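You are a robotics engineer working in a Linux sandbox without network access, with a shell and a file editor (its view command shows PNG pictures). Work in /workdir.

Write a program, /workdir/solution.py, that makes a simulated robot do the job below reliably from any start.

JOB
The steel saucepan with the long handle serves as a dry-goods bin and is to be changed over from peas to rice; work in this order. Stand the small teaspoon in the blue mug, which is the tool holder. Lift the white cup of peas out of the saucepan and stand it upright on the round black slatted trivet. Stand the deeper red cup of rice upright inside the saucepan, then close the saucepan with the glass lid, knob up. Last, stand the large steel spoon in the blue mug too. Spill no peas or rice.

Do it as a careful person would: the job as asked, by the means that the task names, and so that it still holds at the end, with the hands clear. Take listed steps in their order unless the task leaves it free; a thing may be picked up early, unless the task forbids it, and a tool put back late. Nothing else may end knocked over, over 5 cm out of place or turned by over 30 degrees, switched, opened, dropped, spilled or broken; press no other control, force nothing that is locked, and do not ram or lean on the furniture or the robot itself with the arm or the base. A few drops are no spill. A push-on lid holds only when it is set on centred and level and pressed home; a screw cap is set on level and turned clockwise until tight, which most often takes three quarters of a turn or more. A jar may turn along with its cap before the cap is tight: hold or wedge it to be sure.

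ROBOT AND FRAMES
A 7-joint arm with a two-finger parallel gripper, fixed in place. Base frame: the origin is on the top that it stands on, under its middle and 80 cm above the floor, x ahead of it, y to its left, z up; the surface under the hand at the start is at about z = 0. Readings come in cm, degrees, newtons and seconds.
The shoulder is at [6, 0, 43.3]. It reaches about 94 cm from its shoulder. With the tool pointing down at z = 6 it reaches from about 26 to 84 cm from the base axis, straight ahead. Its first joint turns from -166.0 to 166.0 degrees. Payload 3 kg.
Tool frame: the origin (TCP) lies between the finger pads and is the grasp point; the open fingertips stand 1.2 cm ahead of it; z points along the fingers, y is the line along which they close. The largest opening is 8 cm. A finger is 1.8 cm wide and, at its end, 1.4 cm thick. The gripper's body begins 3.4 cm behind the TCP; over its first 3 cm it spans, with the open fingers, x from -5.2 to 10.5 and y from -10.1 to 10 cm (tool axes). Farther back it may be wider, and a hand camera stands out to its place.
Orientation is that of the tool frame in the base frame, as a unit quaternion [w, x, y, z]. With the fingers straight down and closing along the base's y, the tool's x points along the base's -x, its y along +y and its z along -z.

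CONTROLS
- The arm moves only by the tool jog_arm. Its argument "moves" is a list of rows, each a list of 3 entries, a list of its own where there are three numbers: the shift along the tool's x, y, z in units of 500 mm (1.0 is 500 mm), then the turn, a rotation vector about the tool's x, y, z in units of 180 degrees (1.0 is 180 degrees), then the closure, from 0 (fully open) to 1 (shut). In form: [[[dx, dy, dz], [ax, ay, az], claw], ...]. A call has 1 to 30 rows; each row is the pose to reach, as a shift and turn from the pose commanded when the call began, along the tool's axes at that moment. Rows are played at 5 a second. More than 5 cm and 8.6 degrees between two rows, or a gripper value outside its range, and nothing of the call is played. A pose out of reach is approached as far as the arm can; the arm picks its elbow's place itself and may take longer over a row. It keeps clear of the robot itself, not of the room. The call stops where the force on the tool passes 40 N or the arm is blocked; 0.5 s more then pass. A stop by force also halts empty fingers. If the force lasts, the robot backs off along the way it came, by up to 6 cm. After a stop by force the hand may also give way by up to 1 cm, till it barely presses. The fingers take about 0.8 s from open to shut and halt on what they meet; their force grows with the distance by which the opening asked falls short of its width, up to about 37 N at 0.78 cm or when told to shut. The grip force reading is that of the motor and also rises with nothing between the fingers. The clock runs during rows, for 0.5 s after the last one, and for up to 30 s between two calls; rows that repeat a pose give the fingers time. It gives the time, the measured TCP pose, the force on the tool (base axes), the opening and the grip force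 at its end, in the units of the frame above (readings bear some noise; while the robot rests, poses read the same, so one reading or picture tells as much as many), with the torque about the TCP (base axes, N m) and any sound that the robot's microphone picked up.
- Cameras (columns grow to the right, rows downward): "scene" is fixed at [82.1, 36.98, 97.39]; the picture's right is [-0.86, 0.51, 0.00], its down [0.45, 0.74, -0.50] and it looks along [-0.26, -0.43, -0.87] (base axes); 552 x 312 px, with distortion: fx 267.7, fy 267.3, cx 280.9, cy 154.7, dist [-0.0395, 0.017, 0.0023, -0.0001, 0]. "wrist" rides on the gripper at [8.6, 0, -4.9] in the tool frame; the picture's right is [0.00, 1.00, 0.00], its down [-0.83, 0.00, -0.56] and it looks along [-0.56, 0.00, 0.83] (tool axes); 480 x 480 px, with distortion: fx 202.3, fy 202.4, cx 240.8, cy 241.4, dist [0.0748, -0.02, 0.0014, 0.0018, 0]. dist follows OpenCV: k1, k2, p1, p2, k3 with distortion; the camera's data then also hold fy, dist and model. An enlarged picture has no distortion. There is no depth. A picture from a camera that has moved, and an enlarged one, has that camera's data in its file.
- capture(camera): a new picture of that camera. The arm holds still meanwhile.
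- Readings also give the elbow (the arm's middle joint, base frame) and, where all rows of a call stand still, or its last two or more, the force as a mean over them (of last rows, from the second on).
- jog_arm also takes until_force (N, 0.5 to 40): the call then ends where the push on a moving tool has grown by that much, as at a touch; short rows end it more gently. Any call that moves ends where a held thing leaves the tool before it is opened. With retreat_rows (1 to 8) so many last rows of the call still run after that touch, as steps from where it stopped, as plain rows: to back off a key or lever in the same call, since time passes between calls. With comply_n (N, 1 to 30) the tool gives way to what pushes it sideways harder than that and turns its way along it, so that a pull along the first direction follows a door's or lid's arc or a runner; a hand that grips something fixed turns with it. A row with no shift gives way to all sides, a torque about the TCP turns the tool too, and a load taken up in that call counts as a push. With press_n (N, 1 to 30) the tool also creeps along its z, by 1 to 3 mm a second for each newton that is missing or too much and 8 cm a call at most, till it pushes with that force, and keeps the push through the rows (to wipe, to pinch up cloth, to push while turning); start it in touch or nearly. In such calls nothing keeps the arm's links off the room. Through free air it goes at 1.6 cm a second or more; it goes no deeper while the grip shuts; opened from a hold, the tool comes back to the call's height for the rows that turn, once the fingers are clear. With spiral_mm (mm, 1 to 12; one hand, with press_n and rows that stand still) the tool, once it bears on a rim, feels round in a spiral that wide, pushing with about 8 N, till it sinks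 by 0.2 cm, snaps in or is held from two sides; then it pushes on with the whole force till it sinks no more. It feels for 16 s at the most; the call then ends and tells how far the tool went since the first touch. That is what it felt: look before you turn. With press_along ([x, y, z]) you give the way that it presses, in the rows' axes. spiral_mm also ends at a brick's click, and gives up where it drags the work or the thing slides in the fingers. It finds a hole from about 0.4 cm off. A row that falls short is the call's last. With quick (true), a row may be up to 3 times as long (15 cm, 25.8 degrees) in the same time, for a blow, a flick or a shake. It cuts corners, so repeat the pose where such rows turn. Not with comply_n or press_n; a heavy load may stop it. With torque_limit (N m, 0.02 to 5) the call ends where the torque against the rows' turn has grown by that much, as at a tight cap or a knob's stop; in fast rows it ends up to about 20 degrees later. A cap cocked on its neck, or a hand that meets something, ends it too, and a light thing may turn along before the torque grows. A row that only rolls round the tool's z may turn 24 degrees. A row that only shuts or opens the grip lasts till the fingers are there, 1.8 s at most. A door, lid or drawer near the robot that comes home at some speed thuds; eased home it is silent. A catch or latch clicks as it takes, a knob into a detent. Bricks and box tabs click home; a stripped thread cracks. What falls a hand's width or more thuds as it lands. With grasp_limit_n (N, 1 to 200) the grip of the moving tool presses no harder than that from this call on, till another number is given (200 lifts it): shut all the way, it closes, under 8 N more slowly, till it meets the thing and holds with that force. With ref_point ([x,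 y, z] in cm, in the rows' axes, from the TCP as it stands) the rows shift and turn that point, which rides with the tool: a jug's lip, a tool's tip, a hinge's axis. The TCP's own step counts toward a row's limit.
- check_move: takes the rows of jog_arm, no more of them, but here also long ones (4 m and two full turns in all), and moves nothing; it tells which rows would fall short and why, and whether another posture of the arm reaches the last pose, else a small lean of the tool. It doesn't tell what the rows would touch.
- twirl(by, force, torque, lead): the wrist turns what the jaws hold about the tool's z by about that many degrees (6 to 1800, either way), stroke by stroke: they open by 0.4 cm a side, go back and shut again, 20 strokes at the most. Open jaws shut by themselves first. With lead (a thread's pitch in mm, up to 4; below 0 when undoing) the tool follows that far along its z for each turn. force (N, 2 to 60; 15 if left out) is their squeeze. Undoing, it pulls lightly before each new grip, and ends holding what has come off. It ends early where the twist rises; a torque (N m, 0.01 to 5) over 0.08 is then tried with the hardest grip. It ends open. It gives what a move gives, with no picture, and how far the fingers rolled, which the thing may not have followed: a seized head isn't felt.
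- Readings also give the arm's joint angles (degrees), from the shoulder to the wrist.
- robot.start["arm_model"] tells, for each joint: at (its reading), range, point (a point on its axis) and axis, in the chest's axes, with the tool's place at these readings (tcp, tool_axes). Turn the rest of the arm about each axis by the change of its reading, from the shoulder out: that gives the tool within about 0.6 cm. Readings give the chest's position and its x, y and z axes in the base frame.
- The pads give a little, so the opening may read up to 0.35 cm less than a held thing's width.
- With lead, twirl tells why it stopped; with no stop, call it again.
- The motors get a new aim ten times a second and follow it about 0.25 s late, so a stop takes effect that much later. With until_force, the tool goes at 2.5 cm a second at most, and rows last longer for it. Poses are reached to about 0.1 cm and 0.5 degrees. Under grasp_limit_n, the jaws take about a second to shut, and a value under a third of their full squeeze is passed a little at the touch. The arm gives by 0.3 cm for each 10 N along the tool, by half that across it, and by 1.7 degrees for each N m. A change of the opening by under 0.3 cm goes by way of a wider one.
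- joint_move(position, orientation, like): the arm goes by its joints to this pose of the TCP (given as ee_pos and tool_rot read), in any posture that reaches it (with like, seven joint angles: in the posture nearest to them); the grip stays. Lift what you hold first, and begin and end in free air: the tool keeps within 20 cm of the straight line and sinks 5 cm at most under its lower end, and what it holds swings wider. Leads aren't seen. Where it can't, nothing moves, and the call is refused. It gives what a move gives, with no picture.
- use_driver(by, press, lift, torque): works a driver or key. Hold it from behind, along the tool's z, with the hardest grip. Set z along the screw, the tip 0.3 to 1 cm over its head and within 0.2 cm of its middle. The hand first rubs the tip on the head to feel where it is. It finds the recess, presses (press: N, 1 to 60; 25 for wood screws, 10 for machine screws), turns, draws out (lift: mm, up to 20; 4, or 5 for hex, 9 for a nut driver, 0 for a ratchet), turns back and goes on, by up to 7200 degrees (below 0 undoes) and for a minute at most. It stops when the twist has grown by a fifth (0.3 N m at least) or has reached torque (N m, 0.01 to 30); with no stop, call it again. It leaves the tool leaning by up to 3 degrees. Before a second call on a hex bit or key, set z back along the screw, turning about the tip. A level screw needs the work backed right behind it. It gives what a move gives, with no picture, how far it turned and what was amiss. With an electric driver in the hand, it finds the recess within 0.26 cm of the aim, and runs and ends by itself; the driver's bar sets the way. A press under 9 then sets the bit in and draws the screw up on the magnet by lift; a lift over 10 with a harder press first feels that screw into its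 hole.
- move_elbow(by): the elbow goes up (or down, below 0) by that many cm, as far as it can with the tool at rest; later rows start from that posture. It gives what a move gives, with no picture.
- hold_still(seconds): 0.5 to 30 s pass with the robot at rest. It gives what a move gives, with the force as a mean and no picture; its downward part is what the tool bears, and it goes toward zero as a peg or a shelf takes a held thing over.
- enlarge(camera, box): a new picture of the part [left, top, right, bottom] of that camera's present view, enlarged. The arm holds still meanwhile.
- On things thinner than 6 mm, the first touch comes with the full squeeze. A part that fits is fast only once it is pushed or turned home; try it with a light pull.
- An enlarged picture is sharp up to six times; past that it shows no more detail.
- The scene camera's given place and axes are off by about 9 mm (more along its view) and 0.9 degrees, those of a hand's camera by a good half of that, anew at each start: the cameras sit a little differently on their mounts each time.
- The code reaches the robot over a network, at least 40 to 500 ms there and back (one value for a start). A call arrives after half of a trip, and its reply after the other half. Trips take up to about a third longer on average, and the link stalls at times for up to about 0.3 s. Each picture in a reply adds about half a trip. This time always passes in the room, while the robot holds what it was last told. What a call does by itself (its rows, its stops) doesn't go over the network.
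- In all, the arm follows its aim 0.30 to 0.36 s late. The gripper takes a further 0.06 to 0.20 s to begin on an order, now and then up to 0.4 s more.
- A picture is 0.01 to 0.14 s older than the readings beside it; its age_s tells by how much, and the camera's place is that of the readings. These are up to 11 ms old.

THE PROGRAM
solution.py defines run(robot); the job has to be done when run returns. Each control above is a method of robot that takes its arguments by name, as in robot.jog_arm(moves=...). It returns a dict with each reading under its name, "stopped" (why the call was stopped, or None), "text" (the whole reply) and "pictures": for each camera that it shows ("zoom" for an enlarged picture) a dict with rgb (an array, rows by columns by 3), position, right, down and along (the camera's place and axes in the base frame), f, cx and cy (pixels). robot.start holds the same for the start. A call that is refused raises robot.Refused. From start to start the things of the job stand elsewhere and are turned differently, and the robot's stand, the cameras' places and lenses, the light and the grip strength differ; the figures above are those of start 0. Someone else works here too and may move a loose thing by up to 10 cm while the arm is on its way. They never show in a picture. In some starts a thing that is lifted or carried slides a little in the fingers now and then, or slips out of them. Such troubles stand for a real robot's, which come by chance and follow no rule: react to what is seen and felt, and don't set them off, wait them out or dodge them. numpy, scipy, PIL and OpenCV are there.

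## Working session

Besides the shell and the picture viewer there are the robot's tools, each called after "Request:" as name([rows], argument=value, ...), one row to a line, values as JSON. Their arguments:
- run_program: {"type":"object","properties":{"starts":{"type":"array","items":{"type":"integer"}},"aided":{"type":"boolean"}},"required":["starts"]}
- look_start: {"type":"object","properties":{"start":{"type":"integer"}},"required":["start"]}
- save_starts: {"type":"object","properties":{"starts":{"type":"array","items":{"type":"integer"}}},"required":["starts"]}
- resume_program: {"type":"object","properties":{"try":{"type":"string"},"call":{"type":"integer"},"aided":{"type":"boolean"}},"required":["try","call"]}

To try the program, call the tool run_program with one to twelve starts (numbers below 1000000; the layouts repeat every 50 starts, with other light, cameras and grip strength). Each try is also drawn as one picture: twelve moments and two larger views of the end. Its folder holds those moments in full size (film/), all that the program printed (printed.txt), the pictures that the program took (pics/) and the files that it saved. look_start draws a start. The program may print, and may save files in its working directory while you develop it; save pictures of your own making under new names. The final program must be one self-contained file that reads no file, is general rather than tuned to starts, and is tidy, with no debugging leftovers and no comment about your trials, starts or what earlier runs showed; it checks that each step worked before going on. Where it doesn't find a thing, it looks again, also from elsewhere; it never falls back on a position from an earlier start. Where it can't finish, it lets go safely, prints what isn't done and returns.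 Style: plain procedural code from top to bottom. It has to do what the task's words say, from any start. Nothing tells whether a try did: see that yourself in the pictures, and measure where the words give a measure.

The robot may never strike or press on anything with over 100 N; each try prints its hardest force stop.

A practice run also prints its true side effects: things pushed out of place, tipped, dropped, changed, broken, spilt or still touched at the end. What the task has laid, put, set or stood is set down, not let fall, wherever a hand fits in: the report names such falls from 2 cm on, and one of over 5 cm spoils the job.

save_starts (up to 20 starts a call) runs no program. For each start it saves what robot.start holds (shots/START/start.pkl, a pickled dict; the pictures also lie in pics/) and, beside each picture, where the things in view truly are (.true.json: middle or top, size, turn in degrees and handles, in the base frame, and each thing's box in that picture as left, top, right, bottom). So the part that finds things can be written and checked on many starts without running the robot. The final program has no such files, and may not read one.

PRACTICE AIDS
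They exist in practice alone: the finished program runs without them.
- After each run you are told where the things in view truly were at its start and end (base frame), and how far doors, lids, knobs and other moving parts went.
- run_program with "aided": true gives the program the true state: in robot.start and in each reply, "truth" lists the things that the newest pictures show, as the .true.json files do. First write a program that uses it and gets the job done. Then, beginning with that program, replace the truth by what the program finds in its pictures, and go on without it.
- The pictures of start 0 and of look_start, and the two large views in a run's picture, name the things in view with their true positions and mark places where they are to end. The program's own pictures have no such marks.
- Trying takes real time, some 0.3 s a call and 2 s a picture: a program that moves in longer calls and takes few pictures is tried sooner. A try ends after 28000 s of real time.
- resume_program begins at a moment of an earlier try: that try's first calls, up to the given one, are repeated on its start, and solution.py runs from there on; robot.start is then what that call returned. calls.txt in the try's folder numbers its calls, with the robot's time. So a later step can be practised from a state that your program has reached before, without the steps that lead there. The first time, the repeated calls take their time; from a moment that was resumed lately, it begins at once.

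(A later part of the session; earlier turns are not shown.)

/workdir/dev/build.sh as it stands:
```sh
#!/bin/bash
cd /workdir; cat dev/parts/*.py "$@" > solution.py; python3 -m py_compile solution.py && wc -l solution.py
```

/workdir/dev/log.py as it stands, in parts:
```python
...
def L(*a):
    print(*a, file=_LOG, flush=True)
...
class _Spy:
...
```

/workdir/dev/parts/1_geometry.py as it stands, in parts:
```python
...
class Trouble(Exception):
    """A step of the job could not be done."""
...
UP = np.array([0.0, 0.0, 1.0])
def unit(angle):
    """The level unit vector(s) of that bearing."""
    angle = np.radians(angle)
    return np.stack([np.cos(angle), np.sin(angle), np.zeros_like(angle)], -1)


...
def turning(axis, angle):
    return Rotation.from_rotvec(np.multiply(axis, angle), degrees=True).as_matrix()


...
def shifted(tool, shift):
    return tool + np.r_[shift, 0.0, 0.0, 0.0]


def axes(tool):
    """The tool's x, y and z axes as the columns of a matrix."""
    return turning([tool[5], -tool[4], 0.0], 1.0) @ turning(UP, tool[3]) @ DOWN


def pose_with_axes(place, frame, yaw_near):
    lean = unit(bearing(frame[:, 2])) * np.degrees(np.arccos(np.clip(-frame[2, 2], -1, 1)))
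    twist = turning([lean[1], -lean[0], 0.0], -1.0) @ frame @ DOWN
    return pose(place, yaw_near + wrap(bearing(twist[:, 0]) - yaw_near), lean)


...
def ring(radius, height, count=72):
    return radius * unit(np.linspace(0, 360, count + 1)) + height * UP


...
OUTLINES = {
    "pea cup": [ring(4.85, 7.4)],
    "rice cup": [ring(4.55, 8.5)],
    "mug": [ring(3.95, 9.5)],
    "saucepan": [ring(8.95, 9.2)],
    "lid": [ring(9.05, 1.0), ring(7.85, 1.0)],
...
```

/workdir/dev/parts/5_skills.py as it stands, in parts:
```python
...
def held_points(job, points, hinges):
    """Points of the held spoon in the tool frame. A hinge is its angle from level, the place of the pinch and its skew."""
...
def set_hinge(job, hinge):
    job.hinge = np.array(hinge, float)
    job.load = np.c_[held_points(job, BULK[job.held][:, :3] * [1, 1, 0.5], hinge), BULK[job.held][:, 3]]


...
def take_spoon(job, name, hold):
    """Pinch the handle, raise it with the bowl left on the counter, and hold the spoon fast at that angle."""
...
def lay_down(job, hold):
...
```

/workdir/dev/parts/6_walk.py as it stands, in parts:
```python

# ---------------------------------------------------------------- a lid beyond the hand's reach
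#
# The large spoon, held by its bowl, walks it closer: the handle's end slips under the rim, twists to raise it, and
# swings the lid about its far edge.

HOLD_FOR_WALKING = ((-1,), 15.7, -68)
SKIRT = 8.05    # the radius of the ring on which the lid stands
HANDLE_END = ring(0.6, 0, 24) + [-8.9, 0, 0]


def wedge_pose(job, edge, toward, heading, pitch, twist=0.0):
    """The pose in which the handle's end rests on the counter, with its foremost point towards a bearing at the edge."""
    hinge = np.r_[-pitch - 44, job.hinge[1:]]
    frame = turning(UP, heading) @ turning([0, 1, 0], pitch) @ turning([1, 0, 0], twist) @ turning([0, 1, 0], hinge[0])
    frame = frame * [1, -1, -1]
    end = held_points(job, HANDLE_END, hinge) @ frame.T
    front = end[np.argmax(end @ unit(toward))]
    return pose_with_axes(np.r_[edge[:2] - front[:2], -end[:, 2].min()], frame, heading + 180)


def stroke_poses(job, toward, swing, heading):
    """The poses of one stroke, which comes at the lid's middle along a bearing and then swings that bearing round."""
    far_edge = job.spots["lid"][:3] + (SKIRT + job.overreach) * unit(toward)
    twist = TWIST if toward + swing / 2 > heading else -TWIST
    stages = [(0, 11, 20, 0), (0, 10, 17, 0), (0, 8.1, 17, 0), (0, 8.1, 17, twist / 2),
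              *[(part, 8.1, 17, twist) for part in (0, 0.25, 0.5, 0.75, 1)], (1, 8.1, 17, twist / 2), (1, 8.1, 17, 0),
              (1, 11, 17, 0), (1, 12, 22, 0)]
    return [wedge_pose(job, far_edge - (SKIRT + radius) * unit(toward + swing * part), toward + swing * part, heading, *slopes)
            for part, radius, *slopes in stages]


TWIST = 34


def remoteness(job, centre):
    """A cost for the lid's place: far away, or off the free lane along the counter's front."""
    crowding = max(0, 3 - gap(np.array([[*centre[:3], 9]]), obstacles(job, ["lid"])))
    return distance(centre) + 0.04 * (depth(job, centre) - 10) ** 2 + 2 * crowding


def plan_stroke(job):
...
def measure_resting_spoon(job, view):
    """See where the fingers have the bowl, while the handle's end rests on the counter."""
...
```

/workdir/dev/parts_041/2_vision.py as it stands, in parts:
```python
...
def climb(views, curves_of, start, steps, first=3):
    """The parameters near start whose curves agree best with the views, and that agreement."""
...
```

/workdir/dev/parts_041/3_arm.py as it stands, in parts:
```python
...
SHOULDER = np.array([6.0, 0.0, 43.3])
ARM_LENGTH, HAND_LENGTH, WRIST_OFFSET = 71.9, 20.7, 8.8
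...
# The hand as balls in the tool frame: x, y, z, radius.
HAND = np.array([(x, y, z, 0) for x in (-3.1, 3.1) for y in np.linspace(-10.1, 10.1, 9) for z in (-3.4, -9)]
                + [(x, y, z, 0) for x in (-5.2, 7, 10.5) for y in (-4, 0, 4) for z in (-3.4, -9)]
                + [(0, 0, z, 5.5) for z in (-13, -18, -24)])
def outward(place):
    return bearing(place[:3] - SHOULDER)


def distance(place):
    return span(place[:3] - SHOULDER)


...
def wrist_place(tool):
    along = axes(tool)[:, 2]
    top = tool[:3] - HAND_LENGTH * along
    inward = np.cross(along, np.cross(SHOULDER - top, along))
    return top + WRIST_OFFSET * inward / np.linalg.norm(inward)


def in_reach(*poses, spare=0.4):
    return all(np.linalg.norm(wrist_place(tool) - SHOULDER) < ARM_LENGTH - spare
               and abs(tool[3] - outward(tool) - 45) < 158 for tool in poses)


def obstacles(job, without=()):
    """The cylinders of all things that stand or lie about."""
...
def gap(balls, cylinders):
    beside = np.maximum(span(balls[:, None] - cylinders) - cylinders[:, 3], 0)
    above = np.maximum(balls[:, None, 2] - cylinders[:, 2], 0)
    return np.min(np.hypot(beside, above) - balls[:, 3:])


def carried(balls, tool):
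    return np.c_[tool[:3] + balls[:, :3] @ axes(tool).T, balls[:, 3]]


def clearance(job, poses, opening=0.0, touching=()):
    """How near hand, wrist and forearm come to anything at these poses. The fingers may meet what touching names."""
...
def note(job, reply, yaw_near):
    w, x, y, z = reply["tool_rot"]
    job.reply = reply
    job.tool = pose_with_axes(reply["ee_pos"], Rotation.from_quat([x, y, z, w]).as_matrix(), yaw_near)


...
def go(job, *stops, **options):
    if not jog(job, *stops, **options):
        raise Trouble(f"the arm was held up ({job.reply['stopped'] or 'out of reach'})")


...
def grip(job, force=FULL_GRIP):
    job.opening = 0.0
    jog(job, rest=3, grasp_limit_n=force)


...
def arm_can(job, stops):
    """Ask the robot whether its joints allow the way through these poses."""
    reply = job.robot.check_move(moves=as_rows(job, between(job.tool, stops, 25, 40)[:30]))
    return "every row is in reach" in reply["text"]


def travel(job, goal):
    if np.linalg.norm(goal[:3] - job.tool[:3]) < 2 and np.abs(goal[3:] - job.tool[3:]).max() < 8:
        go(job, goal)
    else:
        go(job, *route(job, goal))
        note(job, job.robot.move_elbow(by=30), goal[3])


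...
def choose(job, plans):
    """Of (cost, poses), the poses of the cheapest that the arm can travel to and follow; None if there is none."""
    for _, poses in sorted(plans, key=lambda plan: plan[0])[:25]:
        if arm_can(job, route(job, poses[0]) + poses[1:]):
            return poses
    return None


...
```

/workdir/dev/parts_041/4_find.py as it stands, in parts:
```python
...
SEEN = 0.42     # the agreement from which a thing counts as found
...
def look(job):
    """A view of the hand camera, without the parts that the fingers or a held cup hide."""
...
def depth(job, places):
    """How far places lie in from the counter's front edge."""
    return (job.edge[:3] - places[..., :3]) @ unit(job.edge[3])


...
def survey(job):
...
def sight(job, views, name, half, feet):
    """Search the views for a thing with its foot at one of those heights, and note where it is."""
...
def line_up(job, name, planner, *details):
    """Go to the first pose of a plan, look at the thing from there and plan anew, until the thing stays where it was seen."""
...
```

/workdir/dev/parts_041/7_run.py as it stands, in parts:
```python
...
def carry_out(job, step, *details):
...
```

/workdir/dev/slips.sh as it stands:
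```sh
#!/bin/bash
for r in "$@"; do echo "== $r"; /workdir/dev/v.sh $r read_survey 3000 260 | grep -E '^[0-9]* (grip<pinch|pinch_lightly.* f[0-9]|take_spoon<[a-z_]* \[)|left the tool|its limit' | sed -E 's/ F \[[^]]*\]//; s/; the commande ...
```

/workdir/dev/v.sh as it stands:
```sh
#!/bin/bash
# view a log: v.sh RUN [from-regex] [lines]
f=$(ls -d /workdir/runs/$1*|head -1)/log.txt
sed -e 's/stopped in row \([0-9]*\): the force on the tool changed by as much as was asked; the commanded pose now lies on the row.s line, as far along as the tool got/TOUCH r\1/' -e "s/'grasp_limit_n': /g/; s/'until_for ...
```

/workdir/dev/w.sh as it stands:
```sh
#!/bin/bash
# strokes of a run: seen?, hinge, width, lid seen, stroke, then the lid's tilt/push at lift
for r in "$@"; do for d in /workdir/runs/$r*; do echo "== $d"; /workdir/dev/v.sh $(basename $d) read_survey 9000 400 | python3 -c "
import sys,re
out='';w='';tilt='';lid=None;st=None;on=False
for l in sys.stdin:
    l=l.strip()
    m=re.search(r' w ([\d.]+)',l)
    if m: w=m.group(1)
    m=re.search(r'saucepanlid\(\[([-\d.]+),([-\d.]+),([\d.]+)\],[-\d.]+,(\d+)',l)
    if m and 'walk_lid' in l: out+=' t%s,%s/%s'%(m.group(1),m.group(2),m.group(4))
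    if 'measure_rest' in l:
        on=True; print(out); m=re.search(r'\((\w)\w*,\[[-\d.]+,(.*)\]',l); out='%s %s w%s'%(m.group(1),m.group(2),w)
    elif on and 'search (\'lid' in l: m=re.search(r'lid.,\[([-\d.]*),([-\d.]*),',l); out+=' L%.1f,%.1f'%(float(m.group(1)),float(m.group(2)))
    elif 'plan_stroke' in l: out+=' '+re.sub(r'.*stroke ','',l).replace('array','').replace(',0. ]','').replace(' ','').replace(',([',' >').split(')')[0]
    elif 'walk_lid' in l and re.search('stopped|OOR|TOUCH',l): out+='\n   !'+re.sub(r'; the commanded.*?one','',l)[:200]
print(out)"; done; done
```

```bash
cd /workdir && dev/v.sh 043_start14 "measure_resting" 75 260 | grep -v -E "check \[|move_elbow" | sed -E 's/walk_lid<<module> //; s/<[a-z_]*//; s/F \[[^]]*\] //' | cut -c1-200 | head -26; grep -n "cupofpeas(" runs/043_start14/log.txt | cut -c1-150 | tail -2
```

```text
 * measure_resting_spoon (True,[-65.84,15.61,0.19]) 0.0s
 * search ('lid',[113.92,3.3,0.0,0.0],0.61) 0.1s
 * plan_stroke (-20,20,-10,array([113.5, 0.5, 0. ])) 2.4s
81 [89.09,8.97,8.66] w 3.87 spoon([95.2,8.1,5.4],172.0,23)
82 [91.28,9.09,6.33] w 3.87 spoon([97.6,7.8,3.7],171.0,41)
83 [90.55,2.24,6.5] w 3.87 saucepanlid([114.2,0.7,2.9],153.0,0) spoon([96.9,1.3,3.7],172.0,18)
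84 [87.7,2.18,6.35] w 3.87 spoon([94.1,1.3,3.6],172.0,18)
85 grip {g1} [87.72,2.17,6.34] w 3.91 f3.9 
86 [87.17,2.0,7.65] w 3.91 f4.2 spoon([93.3,1.1,4.4],172.0,23)
87 grip {g200} [87.17,2.0,7.63] w 3.86 
 * measure_resting_spoon (True,[-65.97,15.53,0.32]) 0.0s
 * search ('lid',[114.09,0.75,0.0,0.0],0.7) 0.1s
 * plan_stroke (0,-20,0,array([114.6, 3.5, 0. ])) 2.9s
90 [88.48,0.37,8.53] w 3.86 spoon([94.7,0.4,5.3],-179.0,23)
91 [90.93,1.67,6.45] w 3.86 spoon([97.4,1.3,3.8],-180.0,41)
92 [91.54,6.39,6.34] w 3.86 saucepanlid([115.3,3.4,2.9],133.0,0) spoon([98.0,6.5,3.6],-179.0,18)
93 [89.32,7.12,6.24] w 3.86 spoon([95.8,7.2,3.5],-179.0,18)
94 grip {g1} [89.32,7.12,6.21] w 3.91 f5.1 
95 [88.89,7.43,7.72] w 3.91 f3.7 spoon([95.1,7.5,4.4],-179.0,24)
96 grip {g200} [88.89,7.43,7.7] w 3.88 
 * measure_resting_spoon (True,[-66.62,15.59,0.5]) 0.0s
 * search ('lid',[115.14,3.45,0.0,0.0],0.73) 0.1s
 * plan_stroke (20,-20,0,array([114.6, 6.2, 0. ])) 2.0s
99 [90.38,-1.3,8.64] w 3.88 spoon([96.6,-1.1,5.3],-178.0,24)
100 [92.41,-1.19,6.22] w 3.88 cupofpeas([76.8,-19.1,4.3],-180.0,0) spoon([98.9,-0.5,3.6],-177.0,35)
101 [90.89,5.27,6.46] w 3.88 saucepanlid([115.3,5.9,2.9],115.0,0) spoon([97.4,5.5,3.7],-178.0,18)
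1:1 survey<<module>  [27.72, -36.01, 42.81] F [-0.4, -0.5, -0.1] w 7.99      teaspoon([82.1,0.0,0.7],-79.0,0) mug([92.3,-25.1,4.8],-92.0,0) cupofpeas(
119:100 walk_lid<<module>  [92.41, -1.19, 6.22] F [-0.4, -0.8, -0.1] w 3.88      cupofpeas([76.8,-19.1,4.3],-180.0,0) spoon([98.9,-0.5,3.6],-177.0,35)
```

View /workdir/runs/043_start19/film/11_134s.png

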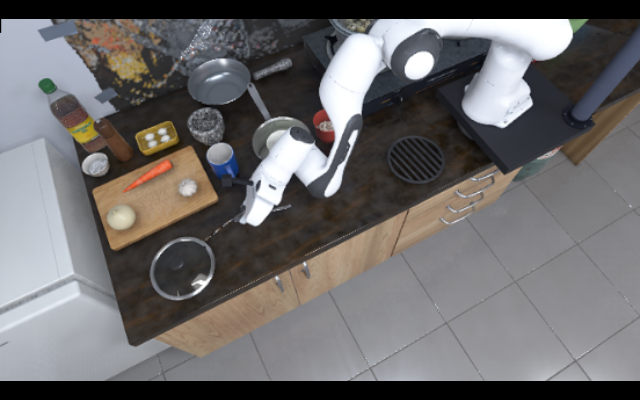

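```bash
cd /workdir
cat > /tmp/a.py <<'E'
import glob
exec(''.join(open(f).read() for f in sorted(glob.glob('dev/parts/*.py'))))
np.set_printoptions(precision=2,suppress=True)
for lid,pan,t,s,h in (([107.1,.6],[67,-19],40,-30,-10),([115.14,3.45],[77,-19],20,-20,0)):
    job=SimpleNamespace(held='large spoon',side=-1,overreach=.1,hinge=np.array([-66,15.7,.5]),spots={'lid':np.array([*lid,0,0]),'saucepan':np.array([*pan,0,0])},in_mug=[])
    a=outward(job.spots['lid'])
    p=stroke_poses(job,a+t,s,a+h)[4]; w=wrist_place(p); top=p[:3]-20.7*axes(p)[:,2]
    cyl=np.array([[*pan,9.3,9]])
    print(p,'wrist',w,gap(np.array([[*w,0]]),cyl),'top',top,gap(np.array([[*top,0]]),cyl),'mid',gap(np.array([[*(top+w)/2,0]]),cyl), gap(carried(HAND,p),cyl))
E
python3 /tmp/a.py; grep -n "joint angles" runs/043_start19/*.txt | tail -1 | cut -c1-200; python3 -c "
import pickle; s=pickle.load(open('shots/19/start.pkl','rb')); print(s['arm_model'])" | cut -c1-1500
cat > dev/t_stage.py <<'E'

def run(robot):
    robot = _Spy(robot)
    job = SimpleNamespace(robot=robot, mount=np.zeros(6), spots={}, in_mug=[], held=None, load=None, opening=8.0)
    joints = robot.start["joint angles"]
    note(job, robot.start, joints[0] + joints[2] - joints[6])
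    survey(job)
    take_spoon(job, "large spoon", HOLD_FOR_WALKING)
    heading = outward(job.spots["lid"]) - 10
    rest = wedge_pose(job, job.spots["lid"][:3] - 14 * unit(heading), heading, heading, 22)
    travel(job, shifted(rest, 5 * UP))
    go(job, rest, step=1)
    job.overreach = 0.0
    global TWIST
    for t, s, h, TWIST in ((-40, 30, -20, -34), (20, -30, -10, 34), (-40, 30, -20, 34), (20, -30, -10, -34), (-40, 30, -20, -26), (20, -30, -10, 26)):
        grip(job, 1); go(job, rest, step=0.8, rest=2); grip(job)
        view = look(job); measure_resting_spoon(job, view); sight(job, [view], "lid", 12, (0,))
        a = outward(job.spots["lid"])
        *poses, rest = stroke_poses(job, a + t, s, a + h)
        go(job, shifted(job.tool, 1 * UP), shifted(poses[0], 1.5 * UP), step=2, turn=6)
        out = []
        for p in poses:
            go(job, p, step=0.7, turn=5)
            T = {x["name"]: x for x in job.reply["truth"]}
            l, sp = T["saucepan lid"], T["spoon"]
            out.append("%.1f,%.1f,%.1f/%d,%d" % (*l["centre"], l["yaw"], l["tilt"]))
        L("STAGE", t, s, h, TWIST, " ".join(out[1:]))
E
dev/build.sh dev/log.py dev/t_stage.py
```

```text
[ 85.78  -3.42   6.25 146.89  49.28   9.58] wrist [64.9  -1.57 14.41] 9.962275419677855 top [70.17 -6.45 19.5 ] 10.936468920420715 mid 9.724990058036985 1.8308380162101585
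[ 92.49  -1.31   6.25 158.36  46.39  19.19] wrist [72.13 -1.76 15.8 ] 11.037281823162322 top [77.8  -7.39 19.5 ] 10.536552983387146 mid 10.039729310993321 0.8134118804945665
{'at': [0.3, -5.41, 2.06, 134.46, 0.25, 50.96, 2.19], 'range': [[-164.0, 164.0], [-99.0, 99.0], [-164.0, 164.0], [6.0, 174.0], [-164.0, 164.0], [-33.0, 179.0], [-209.0, 119.0]], 'point': [[6.0, 0.0, 0.0], [6.0, 0.0, 0.0], [3.02, -0.02, 31.46], [11.23, 0.32, 32.24], [46.22, 1.7, 14.46], [46.22, 1.7, 14.46], [55.01, 2.04, 3.75]], 'axis': [[0.0, 0.0, 1.0], [-0.0052, 1.0, 0.0], [-0.0943, -0.0005, 0.9955], [-0.041, 0.9992, -0.0034], [0.776, 0.0297, -0.63], [-0.0383, 0.9993, 0.0], [-0.0001, 0.0, -1.0]], 'slides': [False, False, False, False, False, False, False], 'tcp': [55.01, 2.04, -6.25], 'tool_axes': [[-1.0, 0.0, 0.0001], [0.0, 1.0, 0.0], [-0.0001, 0.0, -1.0]]}
1230 solution.py
```

Request:
run_program(starts=[32], aided=true)

```text
start 32: the program ran to its end; ended at 305 s after 147 calls; force stops 0; side effects: dessert spoon is still touched; picture: runs/044_start32/film.png
truly, at the start (base frame, cm): teaspoon middle [82.1, 3.3, 0.7], turned 1.0 degrees; mug middle [74.2, -16.2, 4.8], turned -109.0 degrees; cup of peas middle [57.0, -19.0, 4.3], turned 180.0 degrees; trivet middle [36.0, 4.1, 0.9], turned -176.0 degrees; cup of rice middle [40.5, -16.2, 4.3], turned 18.0 degrees; saucepan middle [57.0, -27.3, 4.9], turned -90.0 degrees; saucepan lid middle [109.9, 5.2, 2.9], turned -85.0 degrees; spoon middle [53.6, 4.6, 0.9], turned -89.0 degrees
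truly, at the end (base frame, cm): teaspoon middle [82.1, 3.3, 0.7], turned 1.0 degrees; mug middle [74.2, -16.2, 4.8], turned -109.0 degrees; cup of peas middle [57.0, -19.0, 4.3], turned 180.0 degrees; trivet middle [36.0, 4.1, 0.9], turned -176.0 degrees; cup of rice middle [40.5, -16.2, 4.3], turned 18.0 degrees; saucepan middle [57.0, -27.3, 4.9], turned -90.0 degrees; saucepan lid middle [107.5, 6.5, 2.9], turned -93.0 degrees; spoon middle [87.8, 10.8, 3.6], turned 172.0 degrees; garlic bulb middle [88.0, -21.0, 4.4], turned -160.0 degrees; wooden board middle [98.0, -25.0, 0.9], turned -178.0 degrees; onion middle [108.0, -20.0, 5.7], turned 180.0 degrees; left pot cupboard door middle [93.4, 9.1, -34.5], turned to 0.0 degrees (shut 0.0, open 108.0)
truly, parts that move: left burner knob turns from 0 (shut) to 160 (open) degrees: 0 at the start, 0 to 0 on the way, 0 at the end; left pot cupboard door turns from 0 (shut) to 108 (open) degrees: 0 at the start, 0 to 0 on the way, 0 at the end
```

```bash
cd /workdir && grep -E "STAGE|resting" runs/044*/log.txt
```

```text
   * measure_resting_spoon (True, [-67.14, 15.74, 0.15]) 0.1s
STAGE -40 30 -20 -34 109.9,5.2,2.9/-85,0 109.9,5.2,2.9/-85,0 109.9,5.2,2.9/-85,0 110.0,5.1,3.0/-85,1 109.5,4.2,3.0/-78,1 109.1,3.2,3.0/-70,0 109.1,2.1,3.0/-63,0 108.9,1.3,2.9/-57,0 108.9,1.3,2.9/-57,0 108.9,1.3,2.9/-57,0 108.9,1.3,2.9/-57,0
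   * measure_resting_spoon (True, [-65.2, 15.7, -0.04]) 0.0s
STAGE 20 -30 -10 34 108.9,1.3,2.9/-57,0 108.9,1.3,2.9/-57,0 108.9,1.3,2.9/-57,0 109.0,1.3,3.0/-57,1 109.0,2.3,3.0/-63,1 108.9,3.4,3.0/-72,0 108.9,4.4,3.0/-79,0 109.1,5.0,2.9/-83,0 109.1,5.0,2.9/-83,0 109.1,5.0,2.9/-83,0 109.1,5.0,2.9/-83,0
   * measure_resting_spoon (True, [-65.42, 15.72, -0.23]) 0.0s
STAGE -40 30 -20 34 109.1,5.0,2.9/-83,0 109.1,5.0,2.9/-83,0 109.1,5.0,2.9/-83,0 109.2,4.9,3.0/-83,1 108.8,4.1,3.0/-77,0 108.4,3.1,3.0/-70,0 108.2,2.4,2.9/-64,0 108.3,2.1,2.9/-62,0 108.3,2.1,2.9/-62,0 108.3,2.1,2.9/-62,0 108.3,2.1,2.9/-62,0
   * measure_resting_spoon (True, [-65.39, 15.74, 0.02]) 0.1s
STAGE 20 -30 -10 -34 108.3,2.1,2.9/-62,0 108.3,2.1,2.9/-62,0 108.3,2.1,2.9/-62,0 108.4,2.1,3.0/-62,1 108.2,3.1,3.0/-69,0 108.0,4.1,3.0/-76,0 108.1,5.2,3.0/-84,0 108.3,6.3,3.0/-92,0 108.3,6.3,2.9/-92,0 108.3,6.3,2.9/-92,0 108.3,6.3,2.9/-92,0
   * measure_resting_spoon (True, [-65.56, 15.8, -0.23]) 0.0s
STAGE -40 30 -20 -26 108.3,6.3,2.9/-92,0 108.3,6.3,2.9/-92,0 108.3,6.3,2.9/-92,0 108.4,6.3,3.0/-92,0 107.8,5.4,2.9/-84,0 107.7,4.3,2.9/-77,0 107.6,3.9,2.9/-74,0 107.6,3.9,2.9/-74,0 107.6,3.9,2.9/-74,0 107.6,3.9,2.9/-74,0 107.6,3.9,2.9/-74,0
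   * measure_resting_spoon (True, [-65.47, 15.68, -0.1]) 0.0s
STAGE 20 -30 -10 26 107.6,3.9,2.9/-74,0 107.6,3.9,2.9/-74,0 107.6,3.9,2.9/-74,0 107.7,3.7,3.0/-73,1 107.5,4.8,3.0/-81,0 107.5,5.9,3.0/-89,0 107.5,6.5,2.9/-93,0 107.5,6.5,2.9/-93,0 107.5,6.5,2.9/-93,0 107.5,6.5,2.9/-93,0 107.5,6.5,2.9/-93,0
```

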